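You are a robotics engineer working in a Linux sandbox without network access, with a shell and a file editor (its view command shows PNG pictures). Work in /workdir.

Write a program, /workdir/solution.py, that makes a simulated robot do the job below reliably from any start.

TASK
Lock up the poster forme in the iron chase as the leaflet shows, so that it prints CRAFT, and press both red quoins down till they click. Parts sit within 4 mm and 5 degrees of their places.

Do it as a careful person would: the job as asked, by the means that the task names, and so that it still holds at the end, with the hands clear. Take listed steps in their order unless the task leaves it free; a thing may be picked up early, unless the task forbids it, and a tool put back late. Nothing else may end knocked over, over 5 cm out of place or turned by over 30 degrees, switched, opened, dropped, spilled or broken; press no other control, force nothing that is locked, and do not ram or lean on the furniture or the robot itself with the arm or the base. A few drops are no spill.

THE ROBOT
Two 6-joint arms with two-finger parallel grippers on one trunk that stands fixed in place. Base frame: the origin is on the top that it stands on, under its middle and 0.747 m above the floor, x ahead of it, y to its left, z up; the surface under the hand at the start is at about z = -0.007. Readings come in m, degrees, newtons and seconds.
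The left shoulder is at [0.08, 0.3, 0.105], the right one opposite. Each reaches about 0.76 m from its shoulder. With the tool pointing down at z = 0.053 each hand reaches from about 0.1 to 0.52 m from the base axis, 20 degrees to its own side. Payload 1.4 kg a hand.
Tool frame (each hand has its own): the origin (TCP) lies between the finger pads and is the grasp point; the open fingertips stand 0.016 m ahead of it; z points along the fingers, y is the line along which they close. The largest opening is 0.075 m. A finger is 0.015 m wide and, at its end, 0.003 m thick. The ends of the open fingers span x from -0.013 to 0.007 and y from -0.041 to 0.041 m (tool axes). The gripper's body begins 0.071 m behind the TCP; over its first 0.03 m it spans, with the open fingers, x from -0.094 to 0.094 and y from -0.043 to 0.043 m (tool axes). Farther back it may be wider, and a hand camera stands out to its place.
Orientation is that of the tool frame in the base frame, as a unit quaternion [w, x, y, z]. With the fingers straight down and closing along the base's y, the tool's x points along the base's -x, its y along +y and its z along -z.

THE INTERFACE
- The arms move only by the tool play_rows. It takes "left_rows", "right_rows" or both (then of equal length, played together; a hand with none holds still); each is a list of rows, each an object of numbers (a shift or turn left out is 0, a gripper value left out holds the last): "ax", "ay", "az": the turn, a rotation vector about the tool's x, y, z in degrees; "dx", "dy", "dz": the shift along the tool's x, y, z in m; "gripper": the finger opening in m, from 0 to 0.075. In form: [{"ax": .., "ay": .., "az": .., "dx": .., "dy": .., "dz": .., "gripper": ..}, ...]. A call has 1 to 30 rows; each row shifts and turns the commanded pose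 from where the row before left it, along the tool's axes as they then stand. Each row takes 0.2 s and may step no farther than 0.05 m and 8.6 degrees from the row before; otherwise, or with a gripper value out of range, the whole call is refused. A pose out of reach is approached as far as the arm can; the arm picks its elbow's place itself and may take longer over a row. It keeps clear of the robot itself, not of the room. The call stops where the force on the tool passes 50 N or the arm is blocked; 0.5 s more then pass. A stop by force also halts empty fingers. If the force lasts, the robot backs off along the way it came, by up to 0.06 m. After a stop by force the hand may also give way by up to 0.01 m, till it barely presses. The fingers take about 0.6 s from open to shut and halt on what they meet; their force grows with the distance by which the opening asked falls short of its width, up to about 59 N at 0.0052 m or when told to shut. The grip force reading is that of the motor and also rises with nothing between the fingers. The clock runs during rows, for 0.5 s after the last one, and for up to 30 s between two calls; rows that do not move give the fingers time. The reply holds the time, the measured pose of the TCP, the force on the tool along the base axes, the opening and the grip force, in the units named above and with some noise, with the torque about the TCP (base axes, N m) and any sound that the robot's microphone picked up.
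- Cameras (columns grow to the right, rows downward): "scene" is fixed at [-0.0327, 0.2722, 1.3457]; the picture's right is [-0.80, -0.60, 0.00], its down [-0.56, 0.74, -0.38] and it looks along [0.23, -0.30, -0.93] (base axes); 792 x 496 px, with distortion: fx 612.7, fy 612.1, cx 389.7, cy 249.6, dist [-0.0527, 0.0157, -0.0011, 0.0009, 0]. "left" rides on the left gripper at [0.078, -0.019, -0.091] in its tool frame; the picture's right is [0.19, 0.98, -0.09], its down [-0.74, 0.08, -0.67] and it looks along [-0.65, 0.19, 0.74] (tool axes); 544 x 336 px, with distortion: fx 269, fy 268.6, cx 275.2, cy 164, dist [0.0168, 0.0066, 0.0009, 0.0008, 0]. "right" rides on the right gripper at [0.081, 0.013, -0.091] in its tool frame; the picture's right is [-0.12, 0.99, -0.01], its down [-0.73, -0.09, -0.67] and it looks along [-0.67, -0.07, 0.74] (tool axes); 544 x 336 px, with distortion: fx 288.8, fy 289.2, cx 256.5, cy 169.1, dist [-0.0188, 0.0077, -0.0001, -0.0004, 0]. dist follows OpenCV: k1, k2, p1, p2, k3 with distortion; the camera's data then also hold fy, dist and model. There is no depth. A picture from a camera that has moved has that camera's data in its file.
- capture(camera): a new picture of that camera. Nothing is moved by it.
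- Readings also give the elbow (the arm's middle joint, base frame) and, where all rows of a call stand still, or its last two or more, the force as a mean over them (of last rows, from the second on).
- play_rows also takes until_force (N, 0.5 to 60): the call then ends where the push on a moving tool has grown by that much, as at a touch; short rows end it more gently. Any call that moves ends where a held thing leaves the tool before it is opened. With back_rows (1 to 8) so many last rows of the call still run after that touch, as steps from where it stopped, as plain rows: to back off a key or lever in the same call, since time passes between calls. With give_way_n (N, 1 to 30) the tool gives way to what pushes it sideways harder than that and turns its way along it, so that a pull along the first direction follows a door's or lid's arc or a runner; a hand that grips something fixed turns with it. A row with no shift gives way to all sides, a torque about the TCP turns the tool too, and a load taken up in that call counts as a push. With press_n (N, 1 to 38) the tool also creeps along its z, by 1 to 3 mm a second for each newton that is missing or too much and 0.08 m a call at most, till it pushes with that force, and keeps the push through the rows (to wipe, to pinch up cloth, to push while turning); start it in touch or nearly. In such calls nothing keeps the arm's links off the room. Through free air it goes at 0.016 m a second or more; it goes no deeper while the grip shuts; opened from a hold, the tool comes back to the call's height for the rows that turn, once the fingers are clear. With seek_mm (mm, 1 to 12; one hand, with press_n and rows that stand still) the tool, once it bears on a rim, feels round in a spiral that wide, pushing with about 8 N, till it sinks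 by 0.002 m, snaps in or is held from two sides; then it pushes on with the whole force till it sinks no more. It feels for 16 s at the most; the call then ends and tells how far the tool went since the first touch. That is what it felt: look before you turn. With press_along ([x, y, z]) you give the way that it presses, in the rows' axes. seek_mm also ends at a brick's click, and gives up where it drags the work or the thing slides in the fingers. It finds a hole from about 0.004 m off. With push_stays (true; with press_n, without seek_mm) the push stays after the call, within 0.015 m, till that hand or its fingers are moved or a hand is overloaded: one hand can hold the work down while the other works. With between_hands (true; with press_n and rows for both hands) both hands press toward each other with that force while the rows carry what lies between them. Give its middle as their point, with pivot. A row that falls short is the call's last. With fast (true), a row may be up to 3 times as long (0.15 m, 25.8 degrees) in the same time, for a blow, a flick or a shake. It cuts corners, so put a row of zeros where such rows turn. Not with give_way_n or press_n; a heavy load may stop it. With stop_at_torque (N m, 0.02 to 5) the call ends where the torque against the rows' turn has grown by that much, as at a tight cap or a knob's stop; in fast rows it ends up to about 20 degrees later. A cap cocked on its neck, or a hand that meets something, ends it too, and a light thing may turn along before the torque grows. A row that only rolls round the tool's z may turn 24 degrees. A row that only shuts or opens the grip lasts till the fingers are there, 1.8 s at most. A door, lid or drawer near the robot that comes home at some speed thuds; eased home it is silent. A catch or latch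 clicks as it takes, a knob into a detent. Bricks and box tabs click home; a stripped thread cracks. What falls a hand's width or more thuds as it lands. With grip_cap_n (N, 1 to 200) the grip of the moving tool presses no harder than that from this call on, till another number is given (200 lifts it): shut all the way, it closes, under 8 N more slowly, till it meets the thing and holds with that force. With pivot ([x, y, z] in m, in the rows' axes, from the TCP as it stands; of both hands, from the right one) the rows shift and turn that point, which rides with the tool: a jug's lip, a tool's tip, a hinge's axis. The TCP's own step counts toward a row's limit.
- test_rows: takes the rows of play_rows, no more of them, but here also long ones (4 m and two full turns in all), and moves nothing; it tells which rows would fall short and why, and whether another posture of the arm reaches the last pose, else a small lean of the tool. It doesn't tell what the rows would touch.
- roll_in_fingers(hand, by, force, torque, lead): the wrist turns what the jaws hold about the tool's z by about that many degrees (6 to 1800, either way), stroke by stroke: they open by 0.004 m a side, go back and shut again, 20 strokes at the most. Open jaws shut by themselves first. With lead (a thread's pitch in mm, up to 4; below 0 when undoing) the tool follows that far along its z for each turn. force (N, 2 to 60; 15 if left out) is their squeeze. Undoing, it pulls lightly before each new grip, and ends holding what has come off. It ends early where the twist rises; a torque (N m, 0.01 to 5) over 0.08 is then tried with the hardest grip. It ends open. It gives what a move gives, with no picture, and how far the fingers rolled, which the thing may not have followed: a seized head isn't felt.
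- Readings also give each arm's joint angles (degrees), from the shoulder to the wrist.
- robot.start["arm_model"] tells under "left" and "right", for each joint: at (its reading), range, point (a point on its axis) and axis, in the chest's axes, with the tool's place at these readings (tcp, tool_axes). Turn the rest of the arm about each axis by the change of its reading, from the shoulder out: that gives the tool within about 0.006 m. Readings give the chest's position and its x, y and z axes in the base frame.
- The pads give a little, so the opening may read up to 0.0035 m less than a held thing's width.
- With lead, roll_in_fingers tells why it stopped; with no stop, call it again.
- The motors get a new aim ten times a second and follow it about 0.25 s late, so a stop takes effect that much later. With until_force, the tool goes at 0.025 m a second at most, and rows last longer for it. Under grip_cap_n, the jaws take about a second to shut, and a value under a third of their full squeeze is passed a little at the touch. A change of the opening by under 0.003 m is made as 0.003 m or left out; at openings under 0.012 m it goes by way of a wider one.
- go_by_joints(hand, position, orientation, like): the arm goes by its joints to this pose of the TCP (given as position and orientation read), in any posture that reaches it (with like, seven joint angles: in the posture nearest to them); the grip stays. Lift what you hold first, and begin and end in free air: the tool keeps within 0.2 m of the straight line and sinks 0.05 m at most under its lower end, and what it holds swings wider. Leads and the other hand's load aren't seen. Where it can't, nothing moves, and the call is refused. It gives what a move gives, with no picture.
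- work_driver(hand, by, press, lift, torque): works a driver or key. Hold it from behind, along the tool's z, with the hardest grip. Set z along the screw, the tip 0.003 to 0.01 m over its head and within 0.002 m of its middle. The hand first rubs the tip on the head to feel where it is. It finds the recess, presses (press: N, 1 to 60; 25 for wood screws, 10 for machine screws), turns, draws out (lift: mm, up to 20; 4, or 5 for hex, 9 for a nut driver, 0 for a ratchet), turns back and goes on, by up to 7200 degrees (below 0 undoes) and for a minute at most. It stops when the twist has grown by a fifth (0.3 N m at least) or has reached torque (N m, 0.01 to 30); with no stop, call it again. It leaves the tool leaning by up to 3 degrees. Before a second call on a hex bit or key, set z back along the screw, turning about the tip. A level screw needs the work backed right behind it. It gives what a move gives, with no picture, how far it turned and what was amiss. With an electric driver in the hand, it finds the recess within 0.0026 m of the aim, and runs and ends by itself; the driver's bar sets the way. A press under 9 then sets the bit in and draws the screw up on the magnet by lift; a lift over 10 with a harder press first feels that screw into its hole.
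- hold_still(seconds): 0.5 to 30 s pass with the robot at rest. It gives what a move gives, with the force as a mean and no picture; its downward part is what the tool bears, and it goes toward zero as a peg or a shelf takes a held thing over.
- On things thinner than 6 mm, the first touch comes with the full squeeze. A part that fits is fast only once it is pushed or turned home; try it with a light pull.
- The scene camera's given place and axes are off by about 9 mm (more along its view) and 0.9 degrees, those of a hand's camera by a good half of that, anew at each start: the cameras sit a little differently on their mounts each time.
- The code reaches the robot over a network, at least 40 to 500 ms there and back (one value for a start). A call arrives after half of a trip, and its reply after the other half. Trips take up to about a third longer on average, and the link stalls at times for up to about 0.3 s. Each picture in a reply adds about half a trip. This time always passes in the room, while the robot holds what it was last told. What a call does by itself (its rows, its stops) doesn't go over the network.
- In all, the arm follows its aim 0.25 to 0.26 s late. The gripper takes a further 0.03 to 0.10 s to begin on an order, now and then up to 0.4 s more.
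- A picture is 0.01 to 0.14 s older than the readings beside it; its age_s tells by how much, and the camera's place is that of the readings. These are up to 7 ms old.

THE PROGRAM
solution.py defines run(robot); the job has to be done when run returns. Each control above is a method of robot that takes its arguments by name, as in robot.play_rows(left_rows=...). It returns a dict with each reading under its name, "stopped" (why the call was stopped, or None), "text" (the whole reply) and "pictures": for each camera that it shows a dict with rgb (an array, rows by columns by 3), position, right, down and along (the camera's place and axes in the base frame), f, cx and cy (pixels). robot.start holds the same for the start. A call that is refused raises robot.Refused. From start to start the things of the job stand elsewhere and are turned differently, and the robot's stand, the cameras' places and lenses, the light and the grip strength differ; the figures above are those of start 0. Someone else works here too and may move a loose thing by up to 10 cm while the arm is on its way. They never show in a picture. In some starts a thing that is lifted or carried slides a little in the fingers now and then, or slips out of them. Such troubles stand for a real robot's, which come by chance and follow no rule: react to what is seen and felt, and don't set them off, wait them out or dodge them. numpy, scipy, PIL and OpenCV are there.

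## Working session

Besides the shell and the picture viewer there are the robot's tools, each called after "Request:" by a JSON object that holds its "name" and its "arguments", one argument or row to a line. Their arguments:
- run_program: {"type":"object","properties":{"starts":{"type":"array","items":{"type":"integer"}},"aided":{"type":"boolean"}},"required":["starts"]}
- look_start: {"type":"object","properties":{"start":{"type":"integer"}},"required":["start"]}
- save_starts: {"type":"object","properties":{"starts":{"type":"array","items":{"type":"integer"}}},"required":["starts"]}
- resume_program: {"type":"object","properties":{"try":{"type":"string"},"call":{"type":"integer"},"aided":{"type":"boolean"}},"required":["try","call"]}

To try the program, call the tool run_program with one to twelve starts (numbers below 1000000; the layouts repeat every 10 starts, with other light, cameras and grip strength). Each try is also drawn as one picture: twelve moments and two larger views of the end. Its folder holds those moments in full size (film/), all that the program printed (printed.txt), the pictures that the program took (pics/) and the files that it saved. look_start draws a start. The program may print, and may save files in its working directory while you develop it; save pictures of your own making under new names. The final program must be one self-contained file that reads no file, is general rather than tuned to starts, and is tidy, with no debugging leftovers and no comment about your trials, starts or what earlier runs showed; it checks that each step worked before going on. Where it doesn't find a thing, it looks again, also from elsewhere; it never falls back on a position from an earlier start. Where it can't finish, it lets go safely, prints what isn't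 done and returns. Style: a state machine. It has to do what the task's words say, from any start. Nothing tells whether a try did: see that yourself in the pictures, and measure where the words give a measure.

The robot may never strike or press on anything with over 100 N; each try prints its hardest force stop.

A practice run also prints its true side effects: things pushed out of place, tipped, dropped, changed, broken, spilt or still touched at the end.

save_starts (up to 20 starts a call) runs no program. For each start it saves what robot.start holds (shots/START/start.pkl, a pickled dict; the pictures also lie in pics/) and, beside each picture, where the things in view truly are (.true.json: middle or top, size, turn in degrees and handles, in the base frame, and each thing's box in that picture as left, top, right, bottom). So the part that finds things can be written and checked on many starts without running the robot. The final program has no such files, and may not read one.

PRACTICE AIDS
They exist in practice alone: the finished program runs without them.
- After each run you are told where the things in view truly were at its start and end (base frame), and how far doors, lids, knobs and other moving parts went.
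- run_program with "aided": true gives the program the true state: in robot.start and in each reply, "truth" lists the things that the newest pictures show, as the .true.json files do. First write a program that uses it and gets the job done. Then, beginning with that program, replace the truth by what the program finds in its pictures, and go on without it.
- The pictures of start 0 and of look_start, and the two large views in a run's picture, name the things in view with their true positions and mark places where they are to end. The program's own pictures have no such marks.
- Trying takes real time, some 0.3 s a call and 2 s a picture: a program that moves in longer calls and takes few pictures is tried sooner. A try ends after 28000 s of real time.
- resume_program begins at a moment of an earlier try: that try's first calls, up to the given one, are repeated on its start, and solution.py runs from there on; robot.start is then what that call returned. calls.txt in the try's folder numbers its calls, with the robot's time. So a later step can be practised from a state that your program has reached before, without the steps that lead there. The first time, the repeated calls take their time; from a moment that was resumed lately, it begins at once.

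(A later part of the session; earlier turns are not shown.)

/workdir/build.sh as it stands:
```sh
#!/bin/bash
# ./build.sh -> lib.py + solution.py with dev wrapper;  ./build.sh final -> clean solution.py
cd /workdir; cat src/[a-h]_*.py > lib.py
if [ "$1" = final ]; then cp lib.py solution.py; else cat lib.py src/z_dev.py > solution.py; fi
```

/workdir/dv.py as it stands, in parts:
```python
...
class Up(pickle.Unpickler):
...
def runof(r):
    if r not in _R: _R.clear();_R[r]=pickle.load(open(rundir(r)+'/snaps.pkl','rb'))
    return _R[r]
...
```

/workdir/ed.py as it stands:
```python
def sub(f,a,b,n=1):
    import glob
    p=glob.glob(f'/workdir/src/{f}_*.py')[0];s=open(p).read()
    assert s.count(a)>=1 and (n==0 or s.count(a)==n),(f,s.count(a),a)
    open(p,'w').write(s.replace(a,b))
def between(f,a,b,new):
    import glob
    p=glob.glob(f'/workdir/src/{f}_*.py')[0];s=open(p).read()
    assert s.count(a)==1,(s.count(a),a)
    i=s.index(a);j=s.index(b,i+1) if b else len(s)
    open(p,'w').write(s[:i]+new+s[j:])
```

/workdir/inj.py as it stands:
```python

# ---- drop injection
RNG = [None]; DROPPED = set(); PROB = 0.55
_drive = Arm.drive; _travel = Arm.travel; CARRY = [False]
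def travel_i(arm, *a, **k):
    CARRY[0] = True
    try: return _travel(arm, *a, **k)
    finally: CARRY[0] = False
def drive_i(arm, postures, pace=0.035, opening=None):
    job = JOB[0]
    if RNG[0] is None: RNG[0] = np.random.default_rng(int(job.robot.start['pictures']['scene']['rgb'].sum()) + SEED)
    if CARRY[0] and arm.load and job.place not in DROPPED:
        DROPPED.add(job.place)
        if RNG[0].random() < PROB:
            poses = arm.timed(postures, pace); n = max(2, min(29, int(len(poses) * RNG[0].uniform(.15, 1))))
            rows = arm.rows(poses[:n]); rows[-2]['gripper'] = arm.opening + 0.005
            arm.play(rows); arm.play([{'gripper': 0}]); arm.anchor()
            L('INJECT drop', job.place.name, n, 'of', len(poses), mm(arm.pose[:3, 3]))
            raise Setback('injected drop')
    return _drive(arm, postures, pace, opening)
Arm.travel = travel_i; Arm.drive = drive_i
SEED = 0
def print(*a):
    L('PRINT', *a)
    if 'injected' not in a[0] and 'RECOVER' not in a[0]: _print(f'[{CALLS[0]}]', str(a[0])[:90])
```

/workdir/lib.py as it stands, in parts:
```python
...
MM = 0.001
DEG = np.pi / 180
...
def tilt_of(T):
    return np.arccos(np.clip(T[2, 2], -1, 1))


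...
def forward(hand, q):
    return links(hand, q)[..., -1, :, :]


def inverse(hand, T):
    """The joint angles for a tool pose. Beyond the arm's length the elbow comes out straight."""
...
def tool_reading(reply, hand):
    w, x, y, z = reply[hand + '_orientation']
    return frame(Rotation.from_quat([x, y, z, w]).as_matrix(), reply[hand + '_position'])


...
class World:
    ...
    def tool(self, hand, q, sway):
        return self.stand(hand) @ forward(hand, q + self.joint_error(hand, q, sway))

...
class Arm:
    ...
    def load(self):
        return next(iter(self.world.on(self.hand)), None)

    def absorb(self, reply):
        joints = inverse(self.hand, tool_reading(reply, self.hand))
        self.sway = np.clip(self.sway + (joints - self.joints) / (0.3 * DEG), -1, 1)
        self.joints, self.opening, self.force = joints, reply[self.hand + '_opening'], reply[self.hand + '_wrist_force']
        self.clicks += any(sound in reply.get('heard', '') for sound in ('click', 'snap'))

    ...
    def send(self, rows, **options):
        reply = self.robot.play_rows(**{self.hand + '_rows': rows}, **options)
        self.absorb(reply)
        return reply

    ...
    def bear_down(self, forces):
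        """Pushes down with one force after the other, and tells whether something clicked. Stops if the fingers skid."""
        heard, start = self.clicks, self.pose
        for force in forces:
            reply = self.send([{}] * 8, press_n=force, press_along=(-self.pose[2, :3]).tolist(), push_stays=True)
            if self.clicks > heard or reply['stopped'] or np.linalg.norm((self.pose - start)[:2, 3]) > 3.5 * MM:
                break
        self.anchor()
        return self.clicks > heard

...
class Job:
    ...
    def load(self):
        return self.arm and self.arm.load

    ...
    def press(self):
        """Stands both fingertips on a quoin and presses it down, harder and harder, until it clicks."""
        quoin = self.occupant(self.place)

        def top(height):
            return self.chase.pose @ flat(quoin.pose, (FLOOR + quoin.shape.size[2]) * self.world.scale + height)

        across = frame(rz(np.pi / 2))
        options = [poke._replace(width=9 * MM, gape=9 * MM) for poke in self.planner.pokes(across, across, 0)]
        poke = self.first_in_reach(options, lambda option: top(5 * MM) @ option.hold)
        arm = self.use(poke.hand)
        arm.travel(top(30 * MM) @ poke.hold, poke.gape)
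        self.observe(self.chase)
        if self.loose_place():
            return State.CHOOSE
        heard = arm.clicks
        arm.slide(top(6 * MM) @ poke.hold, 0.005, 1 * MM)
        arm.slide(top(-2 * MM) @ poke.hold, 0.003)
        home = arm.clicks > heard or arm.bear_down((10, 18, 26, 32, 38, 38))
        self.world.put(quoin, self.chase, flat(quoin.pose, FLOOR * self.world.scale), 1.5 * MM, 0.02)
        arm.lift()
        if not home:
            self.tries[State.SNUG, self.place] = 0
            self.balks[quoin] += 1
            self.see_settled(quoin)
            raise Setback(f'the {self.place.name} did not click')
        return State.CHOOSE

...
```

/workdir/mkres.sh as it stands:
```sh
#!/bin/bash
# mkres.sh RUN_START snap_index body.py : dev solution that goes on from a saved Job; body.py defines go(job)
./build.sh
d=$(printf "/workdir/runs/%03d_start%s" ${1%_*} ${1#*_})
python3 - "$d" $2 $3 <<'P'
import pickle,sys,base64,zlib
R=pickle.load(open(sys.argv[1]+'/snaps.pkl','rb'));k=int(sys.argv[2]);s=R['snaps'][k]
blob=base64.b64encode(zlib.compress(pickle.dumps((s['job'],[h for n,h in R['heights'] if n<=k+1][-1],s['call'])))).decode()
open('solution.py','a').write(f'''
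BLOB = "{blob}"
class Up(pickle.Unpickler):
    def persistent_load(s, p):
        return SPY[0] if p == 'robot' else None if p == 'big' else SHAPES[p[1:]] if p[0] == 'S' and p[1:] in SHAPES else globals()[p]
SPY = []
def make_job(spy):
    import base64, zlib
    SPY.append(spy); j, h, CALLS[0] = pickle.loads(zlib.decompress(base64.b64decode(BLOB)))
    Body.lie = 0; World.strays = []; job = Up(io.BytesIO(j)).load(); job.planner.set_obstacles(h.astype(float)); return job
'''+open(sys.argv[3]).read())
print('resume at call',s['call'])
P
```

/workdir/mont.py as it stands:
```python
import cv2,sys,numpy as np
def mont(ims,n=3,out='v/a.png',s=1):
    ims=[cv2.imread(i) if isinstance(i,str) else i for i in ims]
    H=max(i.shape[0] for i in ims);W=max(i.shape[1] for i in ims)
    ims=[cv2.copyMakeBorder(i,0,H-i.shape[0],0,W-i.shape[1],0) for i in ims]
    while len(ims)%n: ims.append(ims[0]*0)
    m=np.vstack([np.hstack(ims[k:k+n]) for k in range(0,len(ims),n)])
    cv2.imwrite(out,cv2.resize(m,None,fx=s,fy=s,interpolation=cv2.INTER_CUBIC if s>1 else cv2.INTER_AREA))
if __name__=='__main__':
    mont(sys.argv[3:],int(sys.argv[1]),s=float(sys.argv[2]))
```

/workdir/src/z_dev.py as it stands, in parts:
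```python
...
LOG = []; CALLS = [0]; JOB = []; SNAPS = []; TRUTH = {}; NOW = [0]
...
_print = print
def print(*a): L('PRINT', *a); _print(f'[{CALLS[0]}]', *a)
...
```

```bash
cd /workdir && export OMP_NUM_THREADS=1; cat src/e_plan.py
```

```text
# ------------------------------------------------------------------ planning

def both_sides(balls):
    return np.array([(x, side * y, z, radius) for x, y, z, radius in balls for side in (1, -1)]) * MM


# Balls (x, y, z, radius) in tool axes; those of the fingers ride outward with the opening.
FINGER_BALLS = both_sides([(3, 1.3, 14, 1.5), (-7.5, 1.3, 14, 1.5), (-11, 1.6, 9.5, 1.8), (3, 2, 5, 2), (-14.5, 2, 5, 2),
                           (-18, 2.5, 0, 2.5), (-23, 3, -6, 3), (2, 3.5, -13, 3.5), (-28, 3.5, -13, 3.5),
                           (-2, 8, -35, 8), (-38, 8, -35, 8), (-5, 12, -58, 14), (-50, 12, -58, 14)])
HAND_BALLS = both_sides([(-3, 45, -75, 16), (-70, 20, -85, 25), (-14, 20, -85, 22), (-46, 0, -129, 30),
                         (72, 12, -110, 24), (36, 3, -125, 18), (-44, 0, -170, 33)])
# The balls that the robot itself keeps off its own body, roughly.
GUARD_BALLS = both_sides([(0, 42, 12, 13), (-3, 59, -61, 16), (-76, 46, -42, 26), (-70, 20, -80, 25),
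                          (69, 15, -117, 19), (36, 3, -128, 18)])
MOTOR_BALLS = np.array([(52, 0, -50, 37), (0, 0, 0, 40)]) * MM
PARK = np.radians([-30, -35, 100, 74, 90, 0])
LOOKOUT_RANGE = np.radians([[-110, -45, 45, 35, 55, -110], [110, 70, 140, 76, 125, 110]])
LEVELS = np.array([.02, .03, .045, .06, .09, .12, .15, .21, TALLEST])
TIP_TO_TOOL = shift(1.6 * MM, 0, -15.3 * MM)
DETOURS = np.radians([[15, 0, 0, 0, 0, 0], [0, -22, 28, -6, 0, 0], [0, -10, 0, 0, 0, 0],
                      [0, 0, 0, 12, 0, 0], [0, 0, 0, 0, 8, 0], [0, 0, 0, 0, 0, 40]])
HOVER, RELEASE = 45 * MM, 4 * MM
Grasp = namedtuple('Grasp', 'hand approach hold width gape cost')


def centres(frames, balls):
    return np.swapaxes(frames[..., :3, :3] @ balls[:, :3].T, -1, -2) + frames[..., None, :3, 3]


def to_segment(points, a, b):
    along = np.subtract(b, a)
    t = np.clip(((points - a) * along).sum(-1) / (along * along).sum(-1), 0, 1)
    return np.linalg.norm(points - a - t[..., None] * along, axis=-1)


def shortfall(gap, wanted):
    return np.maximum(1 - gap / wanted, 0) ** 2


def finger_balls(opening):
    return FINGER_BALLS + np.sign(FINGER_BALLS) * (0, opening / 2, 0, 0)


def is_square(grasp):
    return abs(grasp.hold[2, 1]) < 0.1


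def tipping_cost(grasp, stance):
    """The cost of letting a part go in a tipped stance: the hand leans, and the lower finger must clear the table."""
    pose, fingers = stance @ grasp.hold, finger_balls(grasp.width + RELEASE)
    lean, room = np.pi - tilt_of(pose), (centres(pose, fingers)[:, 2] - fingers[:, 3]).min()
    if lean > 59 * DEG or room < 1.5 * MM:
        return np.inf
    return (lean / (20 * DEG)) ** 2 + 20 * shortfall(room, 6 * MM) + 15 * (not is_square(grasp))


def body_gap(hand, q):
    """The gap between the hand and its own column and upper arm, the mast and the parked arm."""
    L = links(hand, q)
    points = np.concatenate([centres(L[..., 6, :, :], GUARD_BALLS), centres(L[..., 3, :, :], MOTOR_BALLS)], -2)
    upper = centres(L[..., 1, :, :], np.array([(.019, 0, 0), (.01, 0, .264), (0, .035, 0), (0, -.035, 0)]))
    parked = np.vstack([SHOULDER[OTHER[hand]] * (1, 1, 0), links(OTHER[hand], PARK)[[1, 2, 3, 6], :3, 3]])
    gaps = [*(to_segment(points, a, b) - 0.085 for a, b in zip(parked, parked[1:])),
            to_segment(points, SHOULDER[hand] * (1, 1, 0), SHOULDER[hand] * (1, 1, 0.8)) - 0.045,
            to_segment(points, upper[..., 0:1, :], upper[..., 1:2, :]) - 0.042,
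            to_segment(points, upper[..., 2:3, :], upper[..., 3:4, :]) - 0.036,
            to_segment(points, (-.011, 0, 0), (-.063, 0, 0.8)) - 0.026, to_segment(points, (0, 0, 0), (0, 0, .032)) - 0.044]
    return (np.min(gaps, 0) - np.r_[GUARD_BALLS[:, 3], MOTOR_BALLS[:, 3]]).min(-1)


class Planner:
    """Rates tool poses by reach and clearance, and finds grasps, free spots and paths."""

    def __init__(self, world):
        self.world, self.failures, self.eyes = world, [], []
        self.set_obstacles(np.zeros(GRID.shape[:2]))

    def set_obstacles(self, heights):
        """Takes in the heights of unknown things. The strip on which the robot stands is low, but for the arms' feet."""
        for hand in SIDE:
            x, y, _ = np.moveaxis(apply(inv(self.world.stand(hand)), GRID), -1, 0)
            heights = np.where((x < 0.13) & (np.abs(y) < 0.44), np.minimum(heights, 0.02), heights)
            heights[(np.abs(x - 0.03) < 0.04) & (np.abs(np.abs(y) - SHOULDER['left'][1]) < 0.105)] = 0.09
        self.heights = heights
        layers = [heights > below + MM for below in np.r_[0, LEVELS[:-1]]]
        self.distances = np.dstack([(ndimage.distance_transform_edt(~layer) - ndimage.distance_transform_edt(layer))
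                                    if layer.any() else np.full(layer.shape, 200) for layer in layers]).astype('f4') * CELL

    def recognise(self, body):
        """Strikes a body from the unknown things, if it was among them."""
        if self.heights[cell_of(self.world.place_of(body)[:3, 3])] > 0:
            self.set_obstacles(self.heights * (gap_to(self.world, body, GRID) > 0.03))

    def obstacle_gap(self, points):
        beside, above = self.distances[cell_of(points)], np.float32(points[..., 2:] - LEVELS)
        outside = np.hypot(np.maximum(beside, 0), np.maximum(above, 0))
        return (outside + np.minimum(np.maximum(beside, above), 0)).min(-1)

    def strain(self, hand, poses, opening, ignore=(), load=None, room=4 * MM):
        """A cost for each tool pose: about 0 if easy, over 5 if tight, infinite if out of reach."""
        world, cost = self.world, np.full(poses.shape[:-2], np.inf)
        true = inverse(hand, inv(world.stand(hand)) @ poses)
        read = true - world.joint_error(hand, true, 0)
        margin = np.minimum(np.minimum(true, read) - LIMITS[:, 0], LIMITS[:, 1] - np.maximum(true, read)).min(-1)
        able = margin > 2 * DEG
        poses, true, read = poses[able], true[able], read[able]
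        fingers = finger_balls(opening)
        if load:
            fingers = np.vstack([fingers, np.pad(apply(load.pose, load.shape.points[::12] * world.scale), ((0, 0), (0, 1)))])
        tips, palm = centres(poses, fingers), centres(poses, HAND_BALLS)
        motors = centres(world.stand(hand) @ links(hand, true)[..., 3, :, :], MOTOR_BALLS)
        near = np.minimum(world.gap(tips, ignore), self.obstacle_gap(tips) - 3 * MM) - fingers[:, 3]
        low = np.minimum(world.gap(palm), palm[..., 2]) - HAND_BALLS[:, 3]
        far = self.obstacle_gap(np.concatenate([palm, motors], -2)) - np.r_[HAND_BALLS[:, 3], MOTOR_BALLS[:, 3]]
        own = np.minimum(body_gap(hand, read), body_gap(hand, true) + 8 * MM)
        cost[able] = (2 * shortfall(margin[able], 12 * DEG) + 8 * shortfall(near.min(-1), room)
                      + 10 * shortfall(low.min(-1), 10 * MM) + 4 * shortfall(far.min(-1), 25 * MM)
                      + 4 * shortfall(own, 18 * MM))
        return cost

    def visit(self, hand, poses, opening, ignore=()):
        """The cost of coming down to each pose from above."""
        return np.maximum(self.strain(hand, poses, opening, ignore),
                          self.strain(hand, shift(z=HOVER) @ poses, opening, ignore))

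    def grasps(self, body):
        """The ways to take a lying body, as tool poses in its frame."""
        size = body.shape.size * self.world.scale
        deep = {'strip': 9, 'quoin': 8}.get(body.kind.split()[-1], 14)
        styles = [(deep, 18, 0), (deep, 10, 2.5), (deep / 2, 14, 5)]
        for across in (axis for axis in range(2) if size[axis] < 0.06):
            offsets = (0,) if size[1 - across] < 0.08 else (0, -0.15, 0.15, -0.3, 0.3)
            ways = itertools.product((1, -1), range(-32, 33, 8), (0, -12, 12), offsets, styles)
            for sign, pitch, roll, offset, (bite, gape, cost) in ways:
                upright = frame(rz((90 * across + 90 * sign) * DEG) @ DOWN, (0, 0, size[2]))
                half = shift(z=(bite - abs(pitch) * 0.05) / 2 * MM)
                tip = upright @ shift(offset * size[1 - across]) @ half @ frame(rx(roll * DEG)) @ half
                hold = tip @ frame(ry(pitch * DEG)) @ TIP_TO_TOOL
                width = size[across] + bite * MM * abs(roll) * DEG
                cost += (pitch / 20) ** 2 + (offset / 0.17) ** 2 + (2.5 + 60 * size[across]) * bool(roll)
                yield Grasp(None, hold, hold, width, width + gape * MM, cost)

    def pokes(self, start, end, height, extra=0.0):
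        """The ways to bring shut fingers from one frame to the next. With a height, they push a face that high along x."""
        for turn, askew, lean, pitch in itertools.product((90, -90), (0, -20, 20, -45, 45), (0, -10, 10), range(-32, 33, 8)):
            tool = frame(ry((lean - 10 * bool(height)) * DEG) @ rz((turn + askew) * DEG) @ DOWN @ ry(pitch * DEG)) @ TIP_TO_TOOL
            (x, _, z), radius = centres(tool, FINGER_BALLS).T, FINGER_BALLS[:, 3]
            tool = shift(-(x + radius)[z < height].max() if height else 0, 0, -(z - radius).min()) @ tool
            cost = (askew / 18) ** 2 + (lean / 10) ** 2 + (pitch / (20 if height else 8)) ** 2
            yield Grasp(None, start @ tool, end @ tool, 0, 0, cost + extra)

    def lookouts(self, spot, laden):
        """Tool poses from which a hand's camera looks down on the spot, past the fingers and from a new side."""
        postures = np.random.default_rng(0).uniform(*LOOKOUT_RANGE, (60000, 6))
        windows = unit(np.array([(-0.5, -0.15, 1), (0.5, -0.15, 1), (0, -0.25, 1)][:3 - laden]))
        for hand in SIDE:
            poses = self.world.tool(hand, postures, 0)
            cameras = poses @ self.world.mount[hand].pose
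            sight, eyes = centres(inv(cameras), spot[None]), cameras[:, :3, 3]
            misses = [np.linalg.norm(unit(sight) - windows, axis=2).min(1) / 0.12,
                      (np.linalg.norm(eyes - spot, axis=1) - 0.27) / 0.04,
                      np.arccos(unit(eyes - spot)[:, 2]) / (25 * DEG)]
            costs = np.square(misses).sum(0) + 30 * shortfall(poses[:, 2, 3], 0.11)
            costs += sum(12 * shortfall(np.linalg.norm(eyes - eye, axis=1), 0.15) for eye in self.eyes[-3:])
            yield from (Grasp(hand, poses[k], poses[k], 0, 0, costs[k]) for k in np.argsort(costs)[:300])

    def vantage(self, hand, spot, aside):
        """The posture, high above all things, in which the hand's camera has the spot that far aside of the fingers."""
        ways = itertools.product(range(-70, 71, 10), [(0, 70), (-30, 97)], range(60, 121, 10), range(-105, 106, 15))
        postures = np.radians([(turn, *fold, 74, lean, spin) for turn, fold, lean, spin in ways])
        postures = postures[body_gap(hand, postures) > 0.08]
        cameras = self.world.tool(hand, postures, 0) @ self.world.mount[hand].pose
        sight = centres(inv(cameras), spot[None])[:, 0]
        miss = np.linalg.norm(unit(sight) - unit(np.array([aside, -0.15, 1])), axis=1)
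        return postures[np.argmin(miss + np.linalg.norm(sight, axis=1))]

    def ill_luck(self, hand, poses):
        """A cost for poses like those in which something has gone wrong."""
        return sum(5.0 * (np.linalg.norm(poses[:, :2, 3] - pose[:2, 3], axis=1) < 0.04)
                   * (np.linalg.norm(poses[:, :3, :3] - pose[:3, :3], axis=(1, 2)) < 0.45)
                   for failed, pose in self.failures if failed == hand)

    def rated(self, grasps, aim, ignore=(), wide=False):
        """The grasps, for either hand, whose tool pose aim(grasp) is in reach, with that cost added."""
        groups, rated = {}, []
        for grasp in grasps:
            for hand in [grasp.hand] if grasp.hand else SIDE:
                groups.setdefault((hand, grasp.gape if wide else grasp.width), []).append(grasp)
        for (hand, opening), some in groups.items():
            poses = np.array([aim(grasp) for grasp in some])
            costs = self.visit(hand, poses, opening, ignore) + self.ill_luck(hand, poses)
            rated += [g._replace(hand=hand, cost=g.cost + c) for g, c in zip(some, costs) if c < 60]
        return sorted(rated, key=lambda grasp: grasp.cost)

    def free_spots(self, body):
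        """Poses in which the body could lie on the table with room all round."""
        x, y, yaw = np.mgrid[0.13:0.47:0.025, -0.55:0.56:0.025, 0:2 * np.pi:np.pi / 8].reshape(3, -1)
        spots = frame(rz(yaw), np.c_[x, y, 0 * x])
        half = body.shape.size * self.world.scale / 2
        outline = np.array(list(itertools.product(np.linspace(-1, 1, 3 + int(half[0] / 0.012)), (-1, 0, 1), [0.1]))) * half
        points = centres(spots, outline)
        gap = np.minimum(self.world.gap(points, [body]), self.obstacle_gap(points) - 8 * MM).min(-1)
        return spots[gap > 12 * MM], 2 * shortfall(gap[gap > 12 * MM], 30 * MM)

    def tipped(self, body):
        """The pose of a toppled body when it stands on an edge, leaning over toward its proper face."""
        shape, scale = body.shape, self.world.scale
        middle, (axis, quarters) = shape.corners.mean(0) * scale, toppling(body.kind, body.lie)
        turns = rotation(axis, (1 if quarters == 3 else -1) * np.radians(range(100)))
        heights = ((middle - shape.points * scale) @ turns[:, 2].T).max(0)
        beyond = heights[:75].argmax() + 12
        return frame(turns[beyond], (0, 0, heights[beyond])) @ shift(*-middle)

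    def relays(self, body, start, firsts, seconds, goal, stance=np.eye(4)):
        """For each first grasp, the best spot to set the body down for one of the second grasps."""
        spots, costs = self.free_spots(body)
        way = sum(np.linalg.norm(spots[:, :2, 3] - end[:2, 3], axis=1) for end in (start, goal))
        keep = np.argsort(costs + 4 * way)[:2500]
        spots, costs = spots[keep], (costs + 4 * way)[keep]
        costs = costs + np.min([g.cost + self.visit(g.hand, spots @ g.hold, g.gape, [body]) for g in seconds], 0)
        spots, costs = spots[costs < 60] @ stance, costs[costs < 60]
        for grasp in firsts if len(spots) else ():
            poses = spots @ grasp.hold
            total = grasp.cost + costs + self.visit(grasp.hand, poses, grasp.gape, [body]) + self.ill_luck(grasp.hand, poses)
            if total.min() < np.inf:
                yield grasp._replace(cost=total.min()), spots[total.argmin()]

    def paths(self, hand, start, goal, opening, load):
        """Ways between two tool poses, as lists of poses, the clearest first."""
        stand, random = self.world.stand(hand), np.random.default_rng(0)
        ends = inverse(hand, inv(stand) @ np.array([start, goal]))
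        count = 3 + int(np.abs(ends[1] - ends[0]).max() / (15 * DEG))
        blend = np.array([np.interp(np.linspace(0, 3, 3 * count + 1), range(4), row) for row in np.eye(4)]).T
        straight = np.linspace(ends[0], ends[1], 4)
        for scatter, tries in ((0, 1), (1, 250)):
            knots = np.tile(straight, (tries, 1, 1))
            size = scatter * random.uniform(0.2, 1, (tries, 1, 1))
            noise = random.normal(size=(tries, 1, 6)) + 0.6 * random.normal(size=(tries, 2, 6))
            knots[:, 1:3] += size * noise @ DETOURS
            heights = np.tile(np.linspace(start[2, 3], goal[2, 3], 4), (tries, 1))
            heights[:, 1:3] += size[:, 0] * random.uniform(0, 0.09, (tries, 1))
            poses = stand @ forward(hand, blend @ knots)
            if max(start[2, 3], goal[2, 3]) < 0.15:
                poses[..., 2, 3] = heights @ blend.T
            strain = np.minimum(self.strain(hand, poses, opening, (), load, 12 * MM), 200)
            remote = np.abs((blend @ knots)[:, :, None] - ends).max(-1) / (8 * DEG)
            excess = (strain - (np.clip(2 - remote, 0, 1) * strain[:, None, [0, -1]]).max(-1)).max(1)
            for k in np.argsort(excess + strain.mean(1) + size[:, 0, 0])[:6]:
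                if excess[k] < (15 if scatter else 1):
                    yield poses[k, 1:]
```

```bash
cd /workdir && export OMP_NUM_THREADS=1; cat > t30.py <<'E'
from dv import *
for r in sys.argv[1:]:
    R=runof(r);rec=R['rec'];out=[]
    for i,(c,n,k,rep) in enumerate(rec):
        if 'press_n' in k and 'press_n' not in rec[i+1][2]:
            h='left' if 'left_rows' in k else 'right'
            j=i
            while 'press_n' in rec[j][2]: j-=1
            ks=max(q for q,s in enumerate(R['snaps']) if s['call']<=c)
            J=Up(io.BytesIO(R['snaps'][ks]['job'])).load()
            q0=inverse(h,tool_reading(rec[j][3],h));q1=inverse(h,tool_reading(rep,h))
            T=J.world.tool(h,q0,0)
            F=np.array(rep[h+'_wrist_force']);d=(np.array(rep[h+'_position'])-rec[j][3][h+'_position'])*1000
            out.append(f"{h[0]} tilt {180-tilt_of(T)/DEG:.0f} read {180-tilt_of(tool_reading(rec[j][3],h))/DEG:.0f} {k['press_n']}N lat {np.hypot(*F[:2])/F[2]:.2f} d{np.hypot(*d[:2]):.0f} {rep.get('heard','')}")
    print(r,' | '.join(out))
E
python3 t30.py 28_20{0..9} 33_219 33_239 33_249 33_210 33_211 33_213 33_214 33_215 33_217 24_3{1,3,5,6,7,8} 41_57
```

```text
28_200 r tilt 0 read 3 26N lat 0.05 d1 snap | r tilt 0 read 3 26N lat 0.14 d1 snap
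28_201 r tilt 0 read 3 26N lat 0.04 d1 snap | r tilt 0 read 4 26N lat 0.11 d0 snap
28_202 l tilt 0 read 4 10N lat 0.23 d0 snap | l tilt 1 read 3 10N lat 0.13 d0 snap
28_203 l tilt 0 read 2 18N lat 0.10 d1 snap | l tilt 0 read 2 10N lat 0.20 d0 snap
28_204 l tilt 0 read 1 10N lat 0.12 d0 snap | l tilt 0 read 1 10N lat 0.10 d0 snap
28_205 r tilt 0 read 2 26N lat 0.03 d1 snap | r tilt 0 read 2 26N lat 0.13 d1 snap
28_206 r tilt 0 read 4 10N lat 0.13 d0 snap
28_207 l tilt 0 read 3 26N lat 0.05 d1 snap | l tilt 0 read 2 26N lat 0.14 d1 snap
28_208 l tilt 0 read 3 26N lat 0.07 d1 snap | l tilt 0 read 3 26N lat 0.05 d1 snap
28_209 
33_219 l tilt 0 read 5 26N lat 0.15 d1 snap | l tilt 8 read 3 26N lat 0.14 d0 snap
33_239 
33_249 l tilt 1 read 5 26N lat 0.14 d1 snap | l tilt 0 read 5 26N lat 0.10 d3 snap
33_210 r tilt 0 read 3 18N lat 0.08 d0 snap | r tilt 0 read 3 18N lat 0.08 d0 snap
33_211 r tilt 0 read 3 10N lat 0.02 d0 snap | r tilt 0 read 4 18N lat 0.11 d0 snap
33_213 l tilt 0 read 2 26N lat 0.13 d1 snap | l tilt 0 read 2 26N lat 0.06 d1 snap
33_214 l tilt 0 read 1 18N lat 0.10 d0 snap | l tilt 0 read 2 18N lat 0.10 d0 snap
33_215 r tilt 0 read 3 10N lat 0.19 d0 snap | r tilt 0 read 2 18N lat 0.14 d1 snap
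33_217 l tilt 0 read 3 26N lat 0.05 d1 snap | l tilt 0 read 2 26N lat 0.23 d1 snap
24_31 r tilt 0 read 4 26N lat 0.06 d0 snap | r tilt 0 read 4 18N lat 0.24 d1 snap
24_33 r tilt 0 read 3 18N lat 0.13 d1 snap | r tilt 8 read 8 18N lat 0.07 d2 snap
24_35 r tilt 0 read 2 26N lat 0.07 d1 snap | r tilt 0 read 2 18N lat 0.09 d1 snap
24_36 r tilt 8 read 4 18N lat 0.07 d0 snap | r tilt 0 read 4 10N lat 0.17 d0 snap
24_37 l tilt 0 read 3 26N lat 0.07 d2 snap | l tilt 0 read 3 26N lat 0.13 d1 snap
24_38 
41_57 l tilt 0 read 3 18N lat 0.14 d1 snap | l tilt 0 read 3 38N lat 0.06 d3  | l tilt 0 read 3 38N lat 0.05 d3  | l tilt 0 read 3 18N lat 0.08 d1 snap | l tilt 0 read 3 38N lat 0.12 d3  | r tilt 10 read 15 26N lat 0.28 d39  | l tilt 0 read 3 18N lat 0.13 d1 snap | l tilt 10 read 8 38N lat 0.02 d2  | l tilt 10 read 13 38N lat 0.16 d2  | l tilt 0 read 2 18N lat 0.09 d1 snap | l tilt 0 read 3 38N lat 0.01 d3  | l tilt 0 read 3 38N lat 0.08 d3  | l tilt 0 read 3 18N lat 0.11 d1 snap | l tilt 10 read 7 38N lat 0.03 d2  | l tilt 10 read 13 38N lat 0.17 d3  | l tilt 0 read 3 18N lat 0.08 d0 snap | l tilt 0 read 3 38N lat 0.03 d3  | l tilt 22 read 23 26N lat 0.22 d32  | l tilt 0 read 3 18N lat 0.19 d0 snap | l tilt 22 read 19 38N lat 0.20 d2  | l tilt 10 read 8 38N lat 0.05 d3  | l tilt 0 read 3 18N lat 0.13 d1 snap | l tilt 0 read 3 32N lat 0.23 d14 
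```

```bash
cd /workdir && export OMP_NUM_THREADS=1; python3 - <<'E'
from ed import *
sub('f',"reply = self.send([{}] * 8, press_n","reply = self.send([{}] * 3, press_n")
sub('f',"[:2, 3]) > 3.5 * MM:","[:2, 3]) > 5 * MM:")
sub('g',"arm.bear_down((10, 18, 26, 32, 38, 38))","arm.bear_down((*range(8, 39, 3), 38, 38))")
sub('e',"cost = (askew / 18) ** 2 + (lean / 10) ** 2 + (pitch / (20 if height else 8)) ** 2","cost = (askew / 18) ** 2 + ((lean / 10) ** 2 + (pitch / 20) ** 2 if height else (lean ** 2 + pitch ** 2) / 25)")
E
cat > x6.py <<'E'
def go(job):
    arm = job.arm = job.arms['right']; arm.absorb(job.robot.start); arm.command = forward('right', arm.joints)
    arm.bear_down((*range(8, 39, 3), 38, 38))
    for l in LOG:
        if ' press ' in l: _print(l)
E
./mkres.sh 41_57 79 x6.py; sed -n 370,380p runs/041_start57/calls.txt | cut -c1-150; grep -n press_n runs/041_start57/calls.txt | cut -c1-100 | sed -n 20,28p
```

```text
resume at call 798
370 696.8 s play_rows
371 699.3 s play_rows
372 699.5 s test_rows
373 704.5 s play_rows
374 704.8 s capture
375 707.2 s play_rows
376 707.5 s capture
377 709.2 s play_rows
378 711.8 s play_rows
379 712.0 s capture
380 714.8 s play_rows
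```

```bash
cd /workdir; grep -n "\* 3, press_n\|range(8, 39, 3)\|lean \*\* 2 + pitch" src/*.py; sed -n 800,807p runs/041_start57/calls.txt; tail -8 solution.py | cut -c1-200
```

```text
src/e_plan.py:152:            cost = (askew / 18) ** 2 + ((lean / 10) ** 2 + (pitch / 20) ** 2 if height else (lean ** 2 + pitch ** 2) / 25)
src/f_arm.py:161:            reply = self.send([{}] * 3, press_n=force, press_along=(-self.pose[2, :3]).tolist(), push_stays=True)
src/g_job.py:427:        home = arm.clicks > heard or arm.bear_down((*range(8, 39, 3), 38, 38))
800 1504.5 s play_rows
801 1506.7 s play_rows
802 1508.5 s play_rows
803 1510.8 s play_rows
804 1513.2 s play_rows
805 1515.6 s play_rows
806 1517.9 s play_rows
807 1518.9 s go_by_joints
    import base64, zlib
    SPY.append(spy); j, h, CALLS[0] = pickle.loads(zlib.decompress(base64.b64decode(BLOB)))
    Body.lie = 0; World.strays = []; job = Up(io.BytesIO(j)).load(); job.planner.set_obstacles(h.astype(float)); return job
def go(job):
    arm = job.arm = job.arms['right']; arm.absorb(job.robot.start); arm.command = forward('right', arm.joints)
    arm.bear_down((*range(8, 39, 3), 38, 38))
    for l in LOG:
        if ' press ' in l: _print(l)
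```

Request:
{"name": "resume_program", "arguments": {
  "try": "041_start57",
  "call": 803
}}

```text
start 57: the program ran to its end; ended at 1519 s after 6 calls; force stops 0; side effects: fm quoin side is still touched; picture: runs/042_start57/film.png
truly, at the start (base frame, m): iron chase middle [0.326, 0.219, 0.003], turned -97.0 degrees; wooden t letter middle [0.163, 0.467, 0.007], turned -104.0 degrees; wooden f letter middle [0.336, 0.432, 0.007], turned -177.0 degrees; wooden r letter middle [0.192, 0.371, 0.007], turned -161.0 degrees; wooden c letter middle [0.377, 0.619, 0.007], turned -109.0 degrees; wooden arrow block middle [0.305, 0.074, 0.007], turned -8.0 degrees; long furniture strip middle [0.264, -0.008, 0.003], turned 17.0 degrees; long furniture strip middle [0.463, 0.333, 0.003], turned -68.0 degrees; short furniture strip middle [0.366, -0.184, 0.003], turned 146.0 degrees; long wedge quoin middle [0.38, -0.066, 0.006], turned -62.0 degrees; short wedge quoin middle [0.19, 0.135, 0.006], turned 59.0 degrees; tub middle [0.566, -0.279, 0.06], turned -160.0 degrees; wooden k letter middle [0.463, 0.491, 0.015], turned 115.0 degrees; poster forme leaflet middle [0.612, 0.166, 0.128], turned -96.0 degrees; wooden e letter middle [0.308, 0.515, 0.006], turned -50.0 degrees; developer tank middle [0.566, 0.573, 0.061], turned 59.0 degrees
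truly, at the end (base frame, m): iron chase middle [0.333, 0.232, 0.003], turned -96.0 degrees; wooden t letter middle [0.365, 0.31, 0.011], turned -96.0 degrees; wooden f letter middle [0.362, 0.283, 0.011], turned -96.0 degrees; wooden a letter middle [0.358, 0.252, 0.011], turned -96.0 degrees; wooden r letter middle [0.354, 0.217, 0.011], turned -96.0 degrees; wooden c letter middle [0.351, 0.186, 0.011], turned -96.0 degrees; wooden arrow block middle [0.321, 0.251, 0.011], turned -96.0 degrees; long furniture strip middle [0.39, 0.244, 0.007], turned 84.0 degrees; long furniture strip middle [0.301, 0.254, 0.007], turned 84.0 degrees; short furniture strip middle [0.335, 0.164, 0.007], turned 174.0 degrees; long wedge quoin middle [0.282, 0.256, 0.011], turned -96.0 degrees; short wedge quoin middle [0.334, 0.145, 0.01], turned -96.0 degrees; poster forme leaflet middle [0.612, 0.166, 0.128], turned -96.0 degrees; wooden e letter middle [0.308, 0.515, 0.006], turned -50.0 degrees; wooden k letter middle [0.463, 0.491, 0.015], turned 115.0 degrees; cardboard core middle [0.31, 0.74, 0.141], turned -172.0 degrees
[799 1512s]   press 8 (320.2 146.9 47.5) [-1.0, 1.1, 7.6]
[800 1514s]   press 11 (319.7 147.2 47.2) [-1.0, -0.4, 7.7]
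[801 1515s]   press 14 (319.9 146.8 46.9) [-1.6, -1.2, 9.7]
[802 1516s]   press 17 (319.8 146.7 46.4) [-1.9, -1.8, 13.1]
[803 1518s]   press 20 (326.1 156.0 47.0) [-1.5, -2.0, 13.3]
calls 804 looks 0 t 1519 cpu 1 scale 0.952 clicked 0
```

```bash
cd /workdir && export OMP_NUM_THREADS=1; cp -r src src_042; ./build.sh; cat inj.py >> solution.py; python3 -c "import ast;ast.parse(open('solution.py').read())"
```

```text
(no output)
```

Request:
{"name": "run_program", "arguments": {
  "starts": [54,57,60,62,66,69],
  "aided": true
}}

```text
start 54: the program ran to its end; ended at 1661 s after 851 calls; force stops 0; side effects: none; picture: runs/043_start54/film.png
truly, at the start (base frame, m): iron chase middle [0.32, 0.145, 0.001], turned -78.0 degrees; wooden t letter middle [0.163, 0.259, 0.005], turned -166.0 degrees; wooden f letter middle [0.122, 0.532, 0.005], turned 31.0 degrees; wooden a letter middle [0.282, 0.405, 0.005], turned -112.0 degrees; wooden r letter middle [0.455, 0.304, 0.005], turned 161.0 degrees; wooden c letter middle [0.303, 0.337, 0.005], turned 32.0 degrees; wooden arrow block middle [0.486, -0.089, 0.005], turned -77.0 degrees; long furniture strip middle [0.234, -0.022, 0.001], turned 167.0 degrees; long furniture strip middle [0.301, -0.093, 0.001], turned 164.0 degrees; short furniture strip middle [0.149, -0.175, 0.001], turned 117.0 degrees; long wedge quoin middle [0.475, 0.171, 0.004], turned 114.0 degrees; short wedge quoin middle [0.36, 0.602, 0.004], turned -120.0 degrees; wooden k letter middle [0.477, 0.442, 0.012], turned 121.0 degrees; wooden e letter middle [0.315, 0.5, 0.006], turned -59.0 degrees; oil can middle [0.662, -0.313, 0.087], turned -139.0 degrees; poster forme leaflet middle [0.634, 0.136,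 0.126], turned -94.0 degrees
truly, at the end (base frame, m): iron chase middle [0.321, 0.145, 0.001], turned -79.0 degrees; wooden t letter middle [0.327, 0.229, 0.009], turned -79.0 degrees; wooden f letter middle [0.332, 0.203, 0.009], turned -79.0 degrees; wooden a letter middle [0.338, 0.172, 0.009], turned -79.0 degrees; wooden r letter middle [0.345, 0.138, 0.009], turned -79.0 degrees; wooden c letter middle [0.351, 0.108, 0.009], turned -79.0 degrees; wooden arrow block middle [0.303, 0.16, 0.009], turned -79.0 degrees; long furniture strip middle [0.37, 0.174, 0.005], turned 101.0 degrees; long furniture strip middle [0.284, 0.156, 0.005], turned -79.0 degrees; short furniture strip middle [0.344, 0.082, 0.005], turned -169.0 degrees; long wedge quoin middle [0.265, 0.152, 0.008], turned 101.0 degrees; short wedge quoin middle [0.347, 0.064, 0.008], turned 102.0 degrees; wooden e letter middle [0.315, 0.5, 0.006], turned -59.0 degrees; cardboard core middle [0.006, 0.647, 0.139], turned -43.0 degrees; wooden k letter middle [0.477, 0.442, 0.012], turned 121.0 degrees
[538] PICK: the long strip is not where it was
[849] The forme is locked up.
calls 851 looks 169 t 1660 cpu 186 scale 0.939 clicked 2

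start 57: the program ran to its end; ended at 1106 s after 613 calls; force stops 0; side effects: none; picture: runs/043_start57/film.png
truly, at the start (base frame, m): iron chase middle [0.326, 0.219, 0.003], turned -97.0 degrees; wooden t letter middle [0.163, 0.467, 0.007], turned -104.0 degrees; wooden f letter middle [0.336, 0.432, 0.007], turned -177.0 degrees; wooden r letter middle [0.192, 0.371, 0.007], turned -161.0 degrees; wooden c letter middle [0.377, 0.619, 0.007], turned -109.0 degrees; wooden arrow block middle [0.305, 0.074, 0.007], turned -8.0 degrees; long furniture strip middle [0.264, -0.008, 0.003], turned 17.0 degrees; long furniture strip middle [0.463, 0.333, 0.003], turned -68.0 degrees; short furniture strip middle [0.366, -0.184, 0.003], turned 146.0 degrees; long wedge quoin middle [0.38, -0.066, 0.006], turned -62.0 degrees; short wedge quoin middle [0.19, 0.135, 0.006], turned 59.0 degrees; tub middle [0.566, -0.279, 0.06], turned -160.0 degrees; wooden k letter middle [0.463, 0.491, 0.015], turned 115.0 degrees; poster forme leaflet middle [0.612, 0.166, 0.128], turned -96.0 degrees; wooden e letter middle [0.308, 0.515, 0.006], turned -50.0 degrees; developer tank middle [0.566, 0.573, 0.061], turned 59.0 degrees
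truly, at the end (base frame, m): iron chase middle [0.328, 0.219, 0.003], turned -98.0 degrees; wooden t letter middle [0.361, 0.297, 0.011], turned -98.0 degrees; wooden f letter middle [0.357, 0.27, 0.011], turned -98.0 degrees; wooden a letter middle [0.353, 0.239, 0.011], turned -98.0 degrees; wooden r letter middle [0.348, 0.205, 0.011], turned -98.0 degrees; wooden c letter middle [0.344, 0.173, 0.011], turned -98.0 degrees; wooden arrow block middle [0.316, 0.239, 0.011], turned -98.0 degrees; long furniture strip middle [0.385, 0.23, 0.007], turned -98.0 degrees; long furniture strip middle [0.296, 0.242, 0.007], turned -98.0 degrees; short furniture strip middle [0.329, 0.151, 0.007], turned 172.0 degrees; long wedge quoin middle [0.277, 0.244, 0.01], turned -98.0 degrees; short wedge quoin middle [0.326, 0.133, 0.01], turned -98.0 degrees; wooden e letter middle [0.308, 0.515, 0.006], turned -50.0 degrees; wooden k letter middle [0.463, 0.491, 0.015], turned 115.0 degrees; cardboard core middle [0.31, 0.74, 0.141], turned -172.0 degrees; tub middle [0.566, -0.279, 0.06], turned -160.0 degrees
[611] The forme is locked up.
calls 613 looks 138 t 1106 cpu 149 scale 0.952 clicked 2

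start 60: the program ran to its end; ended at 1614 s after 774 calls; force stops 0; side effects: none; picture: runs/043_start60/film.png
truly, at the start (base frame, m): iron chase middle [0.3, -0.091, 0.001], turned -86.0 degrees; wooden t letter middle [0.451, 0.082, 0.005], turned 70.0 degrees; wooden f letter middle [0.058, 0.151, 0.005], turned 25.0 degrees; wooden a letter middle [0.255, 0.108, 0.005], turned -56.0 degrees; wooden r letter middle [0.424, -0.132, 0.005], turned -162.0 degrees; wooden c letter middle [0.31, 0.162, 0.005], turned 84.0 degrees; wooden arrow block middle [0.269, -0.256, 0.005], turned -7.0 degrees; long furniture strip middle [0.289, -0.348, 0.001], turned 4.0 degrees; short furniture strip middle [0.426, -0.423, 0.001], turned -120.0 degrees; long wedge quoin middle [0.153, -0.009, 0.004], turned 70.0 degrees; short wedge quoin middle [0.153, 0.115, 0.004], turned -31.0 degrees; wooden k letter middle [0.387, 0.303, 0.005], turned -68.0 degrees; wooden e letter middle [0.36, 0.231, 0.006], turned -111.0 degrees; cardboard core middle [0.327, -0.574, 0.126], turned 11.0 degrees; tub middle [0.644, -0.452, 0.057], turned -110.0 degrees; poster forme leaflet middle [0.622, -0.086, 0.126], turned -92.0 degrees
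truly, at the end (base frame, m): iron chase middle [0.3, -0.091, 0.001], turned -86.0 degrees; wooden t letter middle [0.316, -0.007, 0.008], turned -86.0 degrees; wooden f letter middle [0.318, -0.035, 0.008], turned -86.0 degrees; wooden a letter middle [0.321, -0.066, 0.008], turned -86.0 degrees; wooden r letter middle [0.323, -0.101, 0.008], turned -86.0 degrees; wooden c letter middle [0.326, -0.133, 0.008], turned -86.0 degrees; wooden arrow block middle [0.284, -0.074, 0.008], turned -86.0 degrees; long furniture strip middle [0.264, -0.075, 0.005], turned 94.0 degrees; long furniture strip middle [0.354, -0.069, 0.005], turned 94.0 degrees; short furniture strip middle [0.315, -0.158, 0.005], turned -176.0 degrees; long wedge quoin middle [0.245, -0.077, 0.008], turned 94.0 degrees; short wedge quoin middle [0.316, -0.177, 0.008], turned -85.0 degrees; cardboard core middle [0.327, -0.574, 0.126], turned 11.0 degrees; wooden k letter middle [0.387, 0.303, 0.005], turned -68.0 degrees; wooden e letter middle [0.36, 0.231, 0.006], turned -111.0 degrees; chemical bottle middle [0.457, -0.616, 0.1], turned -164.0 degrees
[145] PICK: the T is not where it was
[772] The forme is locked up.
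calls 774 looks 155 t 1614 cpu 193 scale 0.959 clicked 2

start 62: the program ran to its end; ended at 1376 s after 803 calls; force stops 0; side effects: none; picture: runs/043_start62/film.png
truly, at the start (base frame, m): iron chase middle [0.3, 0.137, 0.002], turned -112.0 degrees; wooden t letter middle [0.453, 0.539, 0.006], turned -85.0 degrees; wooden f letter middle [0.382, 0.321, 0.006], turned 103.0 degrees; wooden a letter middle [0.175, 0.228, 0.006], turned -117.0 degrees; wooden r letter middle [0.115, 0.158, 0.006], turned -51.0 degrees; wooden c letter middle [0.274, 0.4, 0.006], turned 36.0 degrees; wooden arrow block middle [0.337, -0.05, 0.006], turned -11.0 degrees; long furniture strip middle [0.335, -0.122, 0.002], turned 11.0 degrees; long furniture strip middle [0.151, -0.042, 0.002], turned 80.0 degrees; short furniture strip middle [0.236, -0.291, 0.002], turned -101.0 degrees; long wedge quoin middle [0.445, 0.094, 0.005], turned -59.0 degrees; short wedge quoin middle [0.279, 0.326, 0.005], turned 73.0 degrees; wooden k letter middle [0.426, 0.39, 0.005], turned -114.0 degrees; wooden e letter middle [0.351, 0.42, 0.008], turned 63.0 degrees; poster forme leaflet middle [0.606, 0.005, 0.127], turned -98.0 degrees
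truly, at the end (base frame, m): iron chase middle [0.303, 0.138, 0.002], turned -112.0 degrees; wooden t letter middle [0.356, 0.206, 0.01], turned -112.0 degrees; wooden f letter middle [0.345, 0.18, 0.01], turned -112.0 degrees; wooden a letter middle [0.333, 0.151, 0.01], turned -112.0 degrees; wooden r letter middle [0.32, 0.118, 0.01], turned -112.0 degrees; wooden c letter middle [0.308, 0.089, 0.01], turned -112.0 degrees; wooden arrow block middle [0.297, 0.16, 0.01], turned -112.0 degrees; long furniture strip middle [0.278, 0.168, 0.006], turned 68.0 degrees; long furniture strip middle [0.362, 0.134, 0.006], turned 68.0 degrees; short furniture strip middle [0.286, 0.071, 0.006], turned -22.0 degrees; long wedge quoin middle [0.26, 0.175, 0.009], turned -112.0 degrees; short wedge quoin middle [0.28, 0.054, 0.009], turned 68.0 degrees; wooden e letter middle [0.351, 0.42, 0.008], turned 63.0 degrees; wooden k letter middle [0.426, 0.39, 0.005], turned -114.0 degrees
[801] The forme is locked up.
calls 803 looks 165 t 1376 cpu 218 scale 0.963 clicked 2

start 66: the program ran to its end; ended at 1985 s after 966 calls; force stops 0; side effects: none; picture: runs/043_start66/film.png
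truly, at the start (base frame, m): iron chase middle [0.304, -0.168, -0.002], turned -81.0 degrees; wooden t letter middle [0.167, 0.001, 0.002], turned 108.0 degrees; wooden f letter middle [0.181, -0.248, 0.002], turned -140.0 degrees; wooden a letter middle [0.309, 0.213, 0.002], turned 146.0 degrees; wooden r letter middle [0.103, 0.097, 0.002], turned 76.0 degrees; wooden c letter middle [0.466, 0.121, 0.002], turned 36.0 degrees; wooden arrow block middle [0.218, -0.41, 0.002], turned -155.0 degrees; long furniture strip middle [0.335, -0.502, -0.002], turned 6.0 degrees; long furniture strip middle [0.259, -0.462, -0.002], turned 12.0 degrees; short furniture strip middle [0.347, -0.608, -0.002], turned -139.0 degrees; long wedge quoin middle [0.094, -0.143, 0.001], turned 72.0 degrees; short wedge quoin middle [0.201, 0.069, 0.001], turned -71.0 degrees; wooden k letter middle [0.392, 0.101, 0.002], turned -53.0 degrees
truly, at the end (base frame, m): iron chase middle [0.306, -0.165, -0.002], turned -81.0 degrees; wooden t letter middle [0.315, -0.079, 0.006], turned -81.0 degrees; wooden f letter middle [0.32, -0.106, 0.006], turned -81.0 degrees; wooden a letter middle [0.325, -0.138, 0.006], turned -81.0 degrees; wooden r letter middle [0.331, -0.173, 0.006], turned -81.0 degrees; wooden c letter middle [0.336, -0.205, 0.006], turned -81.0 degrees; wooden arrow block middle [0.289, -0.149, 0.006], turned -81.0 degrees; long furniture strip middle [0.268, -0.152, 0.002], turned -81.0 degrees; long furniture strip middle [0.359, -0.137, 0.002], turned -81.0 degrees; short furniture strip middle [0.327, -0.231, 0.002], turned 9.0 degrees; long wedge quoin middle [0.249, -0.155, 0.006], turned 99.0 degrees; short wedge quoin middle [0.331, -0.25, 0.006], turned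 -80.0 degrees; wooden e letter middle [0.246, 0.153, 0.002], turned -61.0 degrees; poster forme leaflet middle [0.557, -0.274, 0.123], turned -92.0 degrees
[772] PICK: the short quoin is not where it was
[964] The forme is locked up.
calls 966 looks 207 t 1984 cpu 308 scale 0.973 clicked 2

start 69: the program ran to its end; ended at 1582 s after 929 calls; force stops 0; side effects: none; picture: runs/043_start69/film.png
truly, at the start (base frame, m): iron chase middle [0.23, 0.178, 0.003], turned -78.0 degrees; wooden t letter middle [0.284, 0.481, 0.007], turned 37.0 degrees; wooden f letter middle [0.39, 0.325, 0.007], turned -104.0 degrees; wooden a letter middle [0.445, 0.267, 0.007], turned -28.0 degrees; wooden r letter middle [0.369, 0.153, 0.007], turned 97.0 degrees; wooden arrow block middle [0.349, -0.03, 0.007], turned -41.0 degrees; long furniture strip middle [0.127, -0.036, 0.003], turned -159.0 degrees; long furniture strip middle [0.337, -0.133, 0.003], turned -71.0 degrees; short furniture strip middle [0.201, -0.159, 0.003], turned 43.0 degrees; long wedge quoin middle [0.292, 0.363, 0.006], turned -139.0 degrees; short wedge quoin middle [0.377, 0.518, 0.006], turned -143.0 degrees; wooden k letter middle [0.441, 0.408, 0.007], turned -88.0 degrees; wooden e letter middle [0.355, 0.457, 0.007], turned -109.0 degrees; oil can middle [0.602, 0.469, 0.089], turned 42.0 degrees; poster forme leaflet middle [0.607, 0.033, 0.128], turned -93.0 degrees; developer tank middle [0.088, 0.614, 0.061], turned 125.0 degrees
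truly, at the end (base frame, m): iron chase middle [0.234, 0.183, 0.003], turned -78.0 degrees; wooden t letter middle [0.239, 0.265, 0.01], turned -78.0 degrees; wooden f letter middle [0.245, 0.239, 0.01], turned -78.0 degrees; wooden a letter middle [0.251, 0.209, 0.01], turned -78.0 degrees; wooden r letter middle [0.258, 0.176, 0.01], turned -78.0 degrees; wooden c letter middle [0.264, 0.147, 0.01], turned -78.0 degrees; wooden arrow block middle [0.217, 0.197, 0.01], turned -78.0 degrees; long furniture strip middle [0.283, 0.211, 0.007], turned 102.0 degrees; long furniture strip middle [0.198, 0.193, 0.007], turned -78.0 degrees; short furniture strip middle [0.257, 0.121, 0.007], turned 12.0 degrees; long wedge quoin middle [0.18, 0.189, 0.01], turned 102.0 degrees; short wedge quoin middle [0.261, 0.104, 0.01], turned -78.0 degrees; wooden e letter middle [0.355, 0.457, 0.007], turned -109.0 degrees; wooden k letter middle [0.441, 0.408, 0.007], turned -88.0 degrees; developer tank middle [0.088, 0.614, 0.061], turned 125.0 degrees
[799] PICK: the short quoin is not where it was
[927] The forme is locked up.
calls 929 looks 200 t 1582 cpu 304 scale 0.921 clicked 2
```

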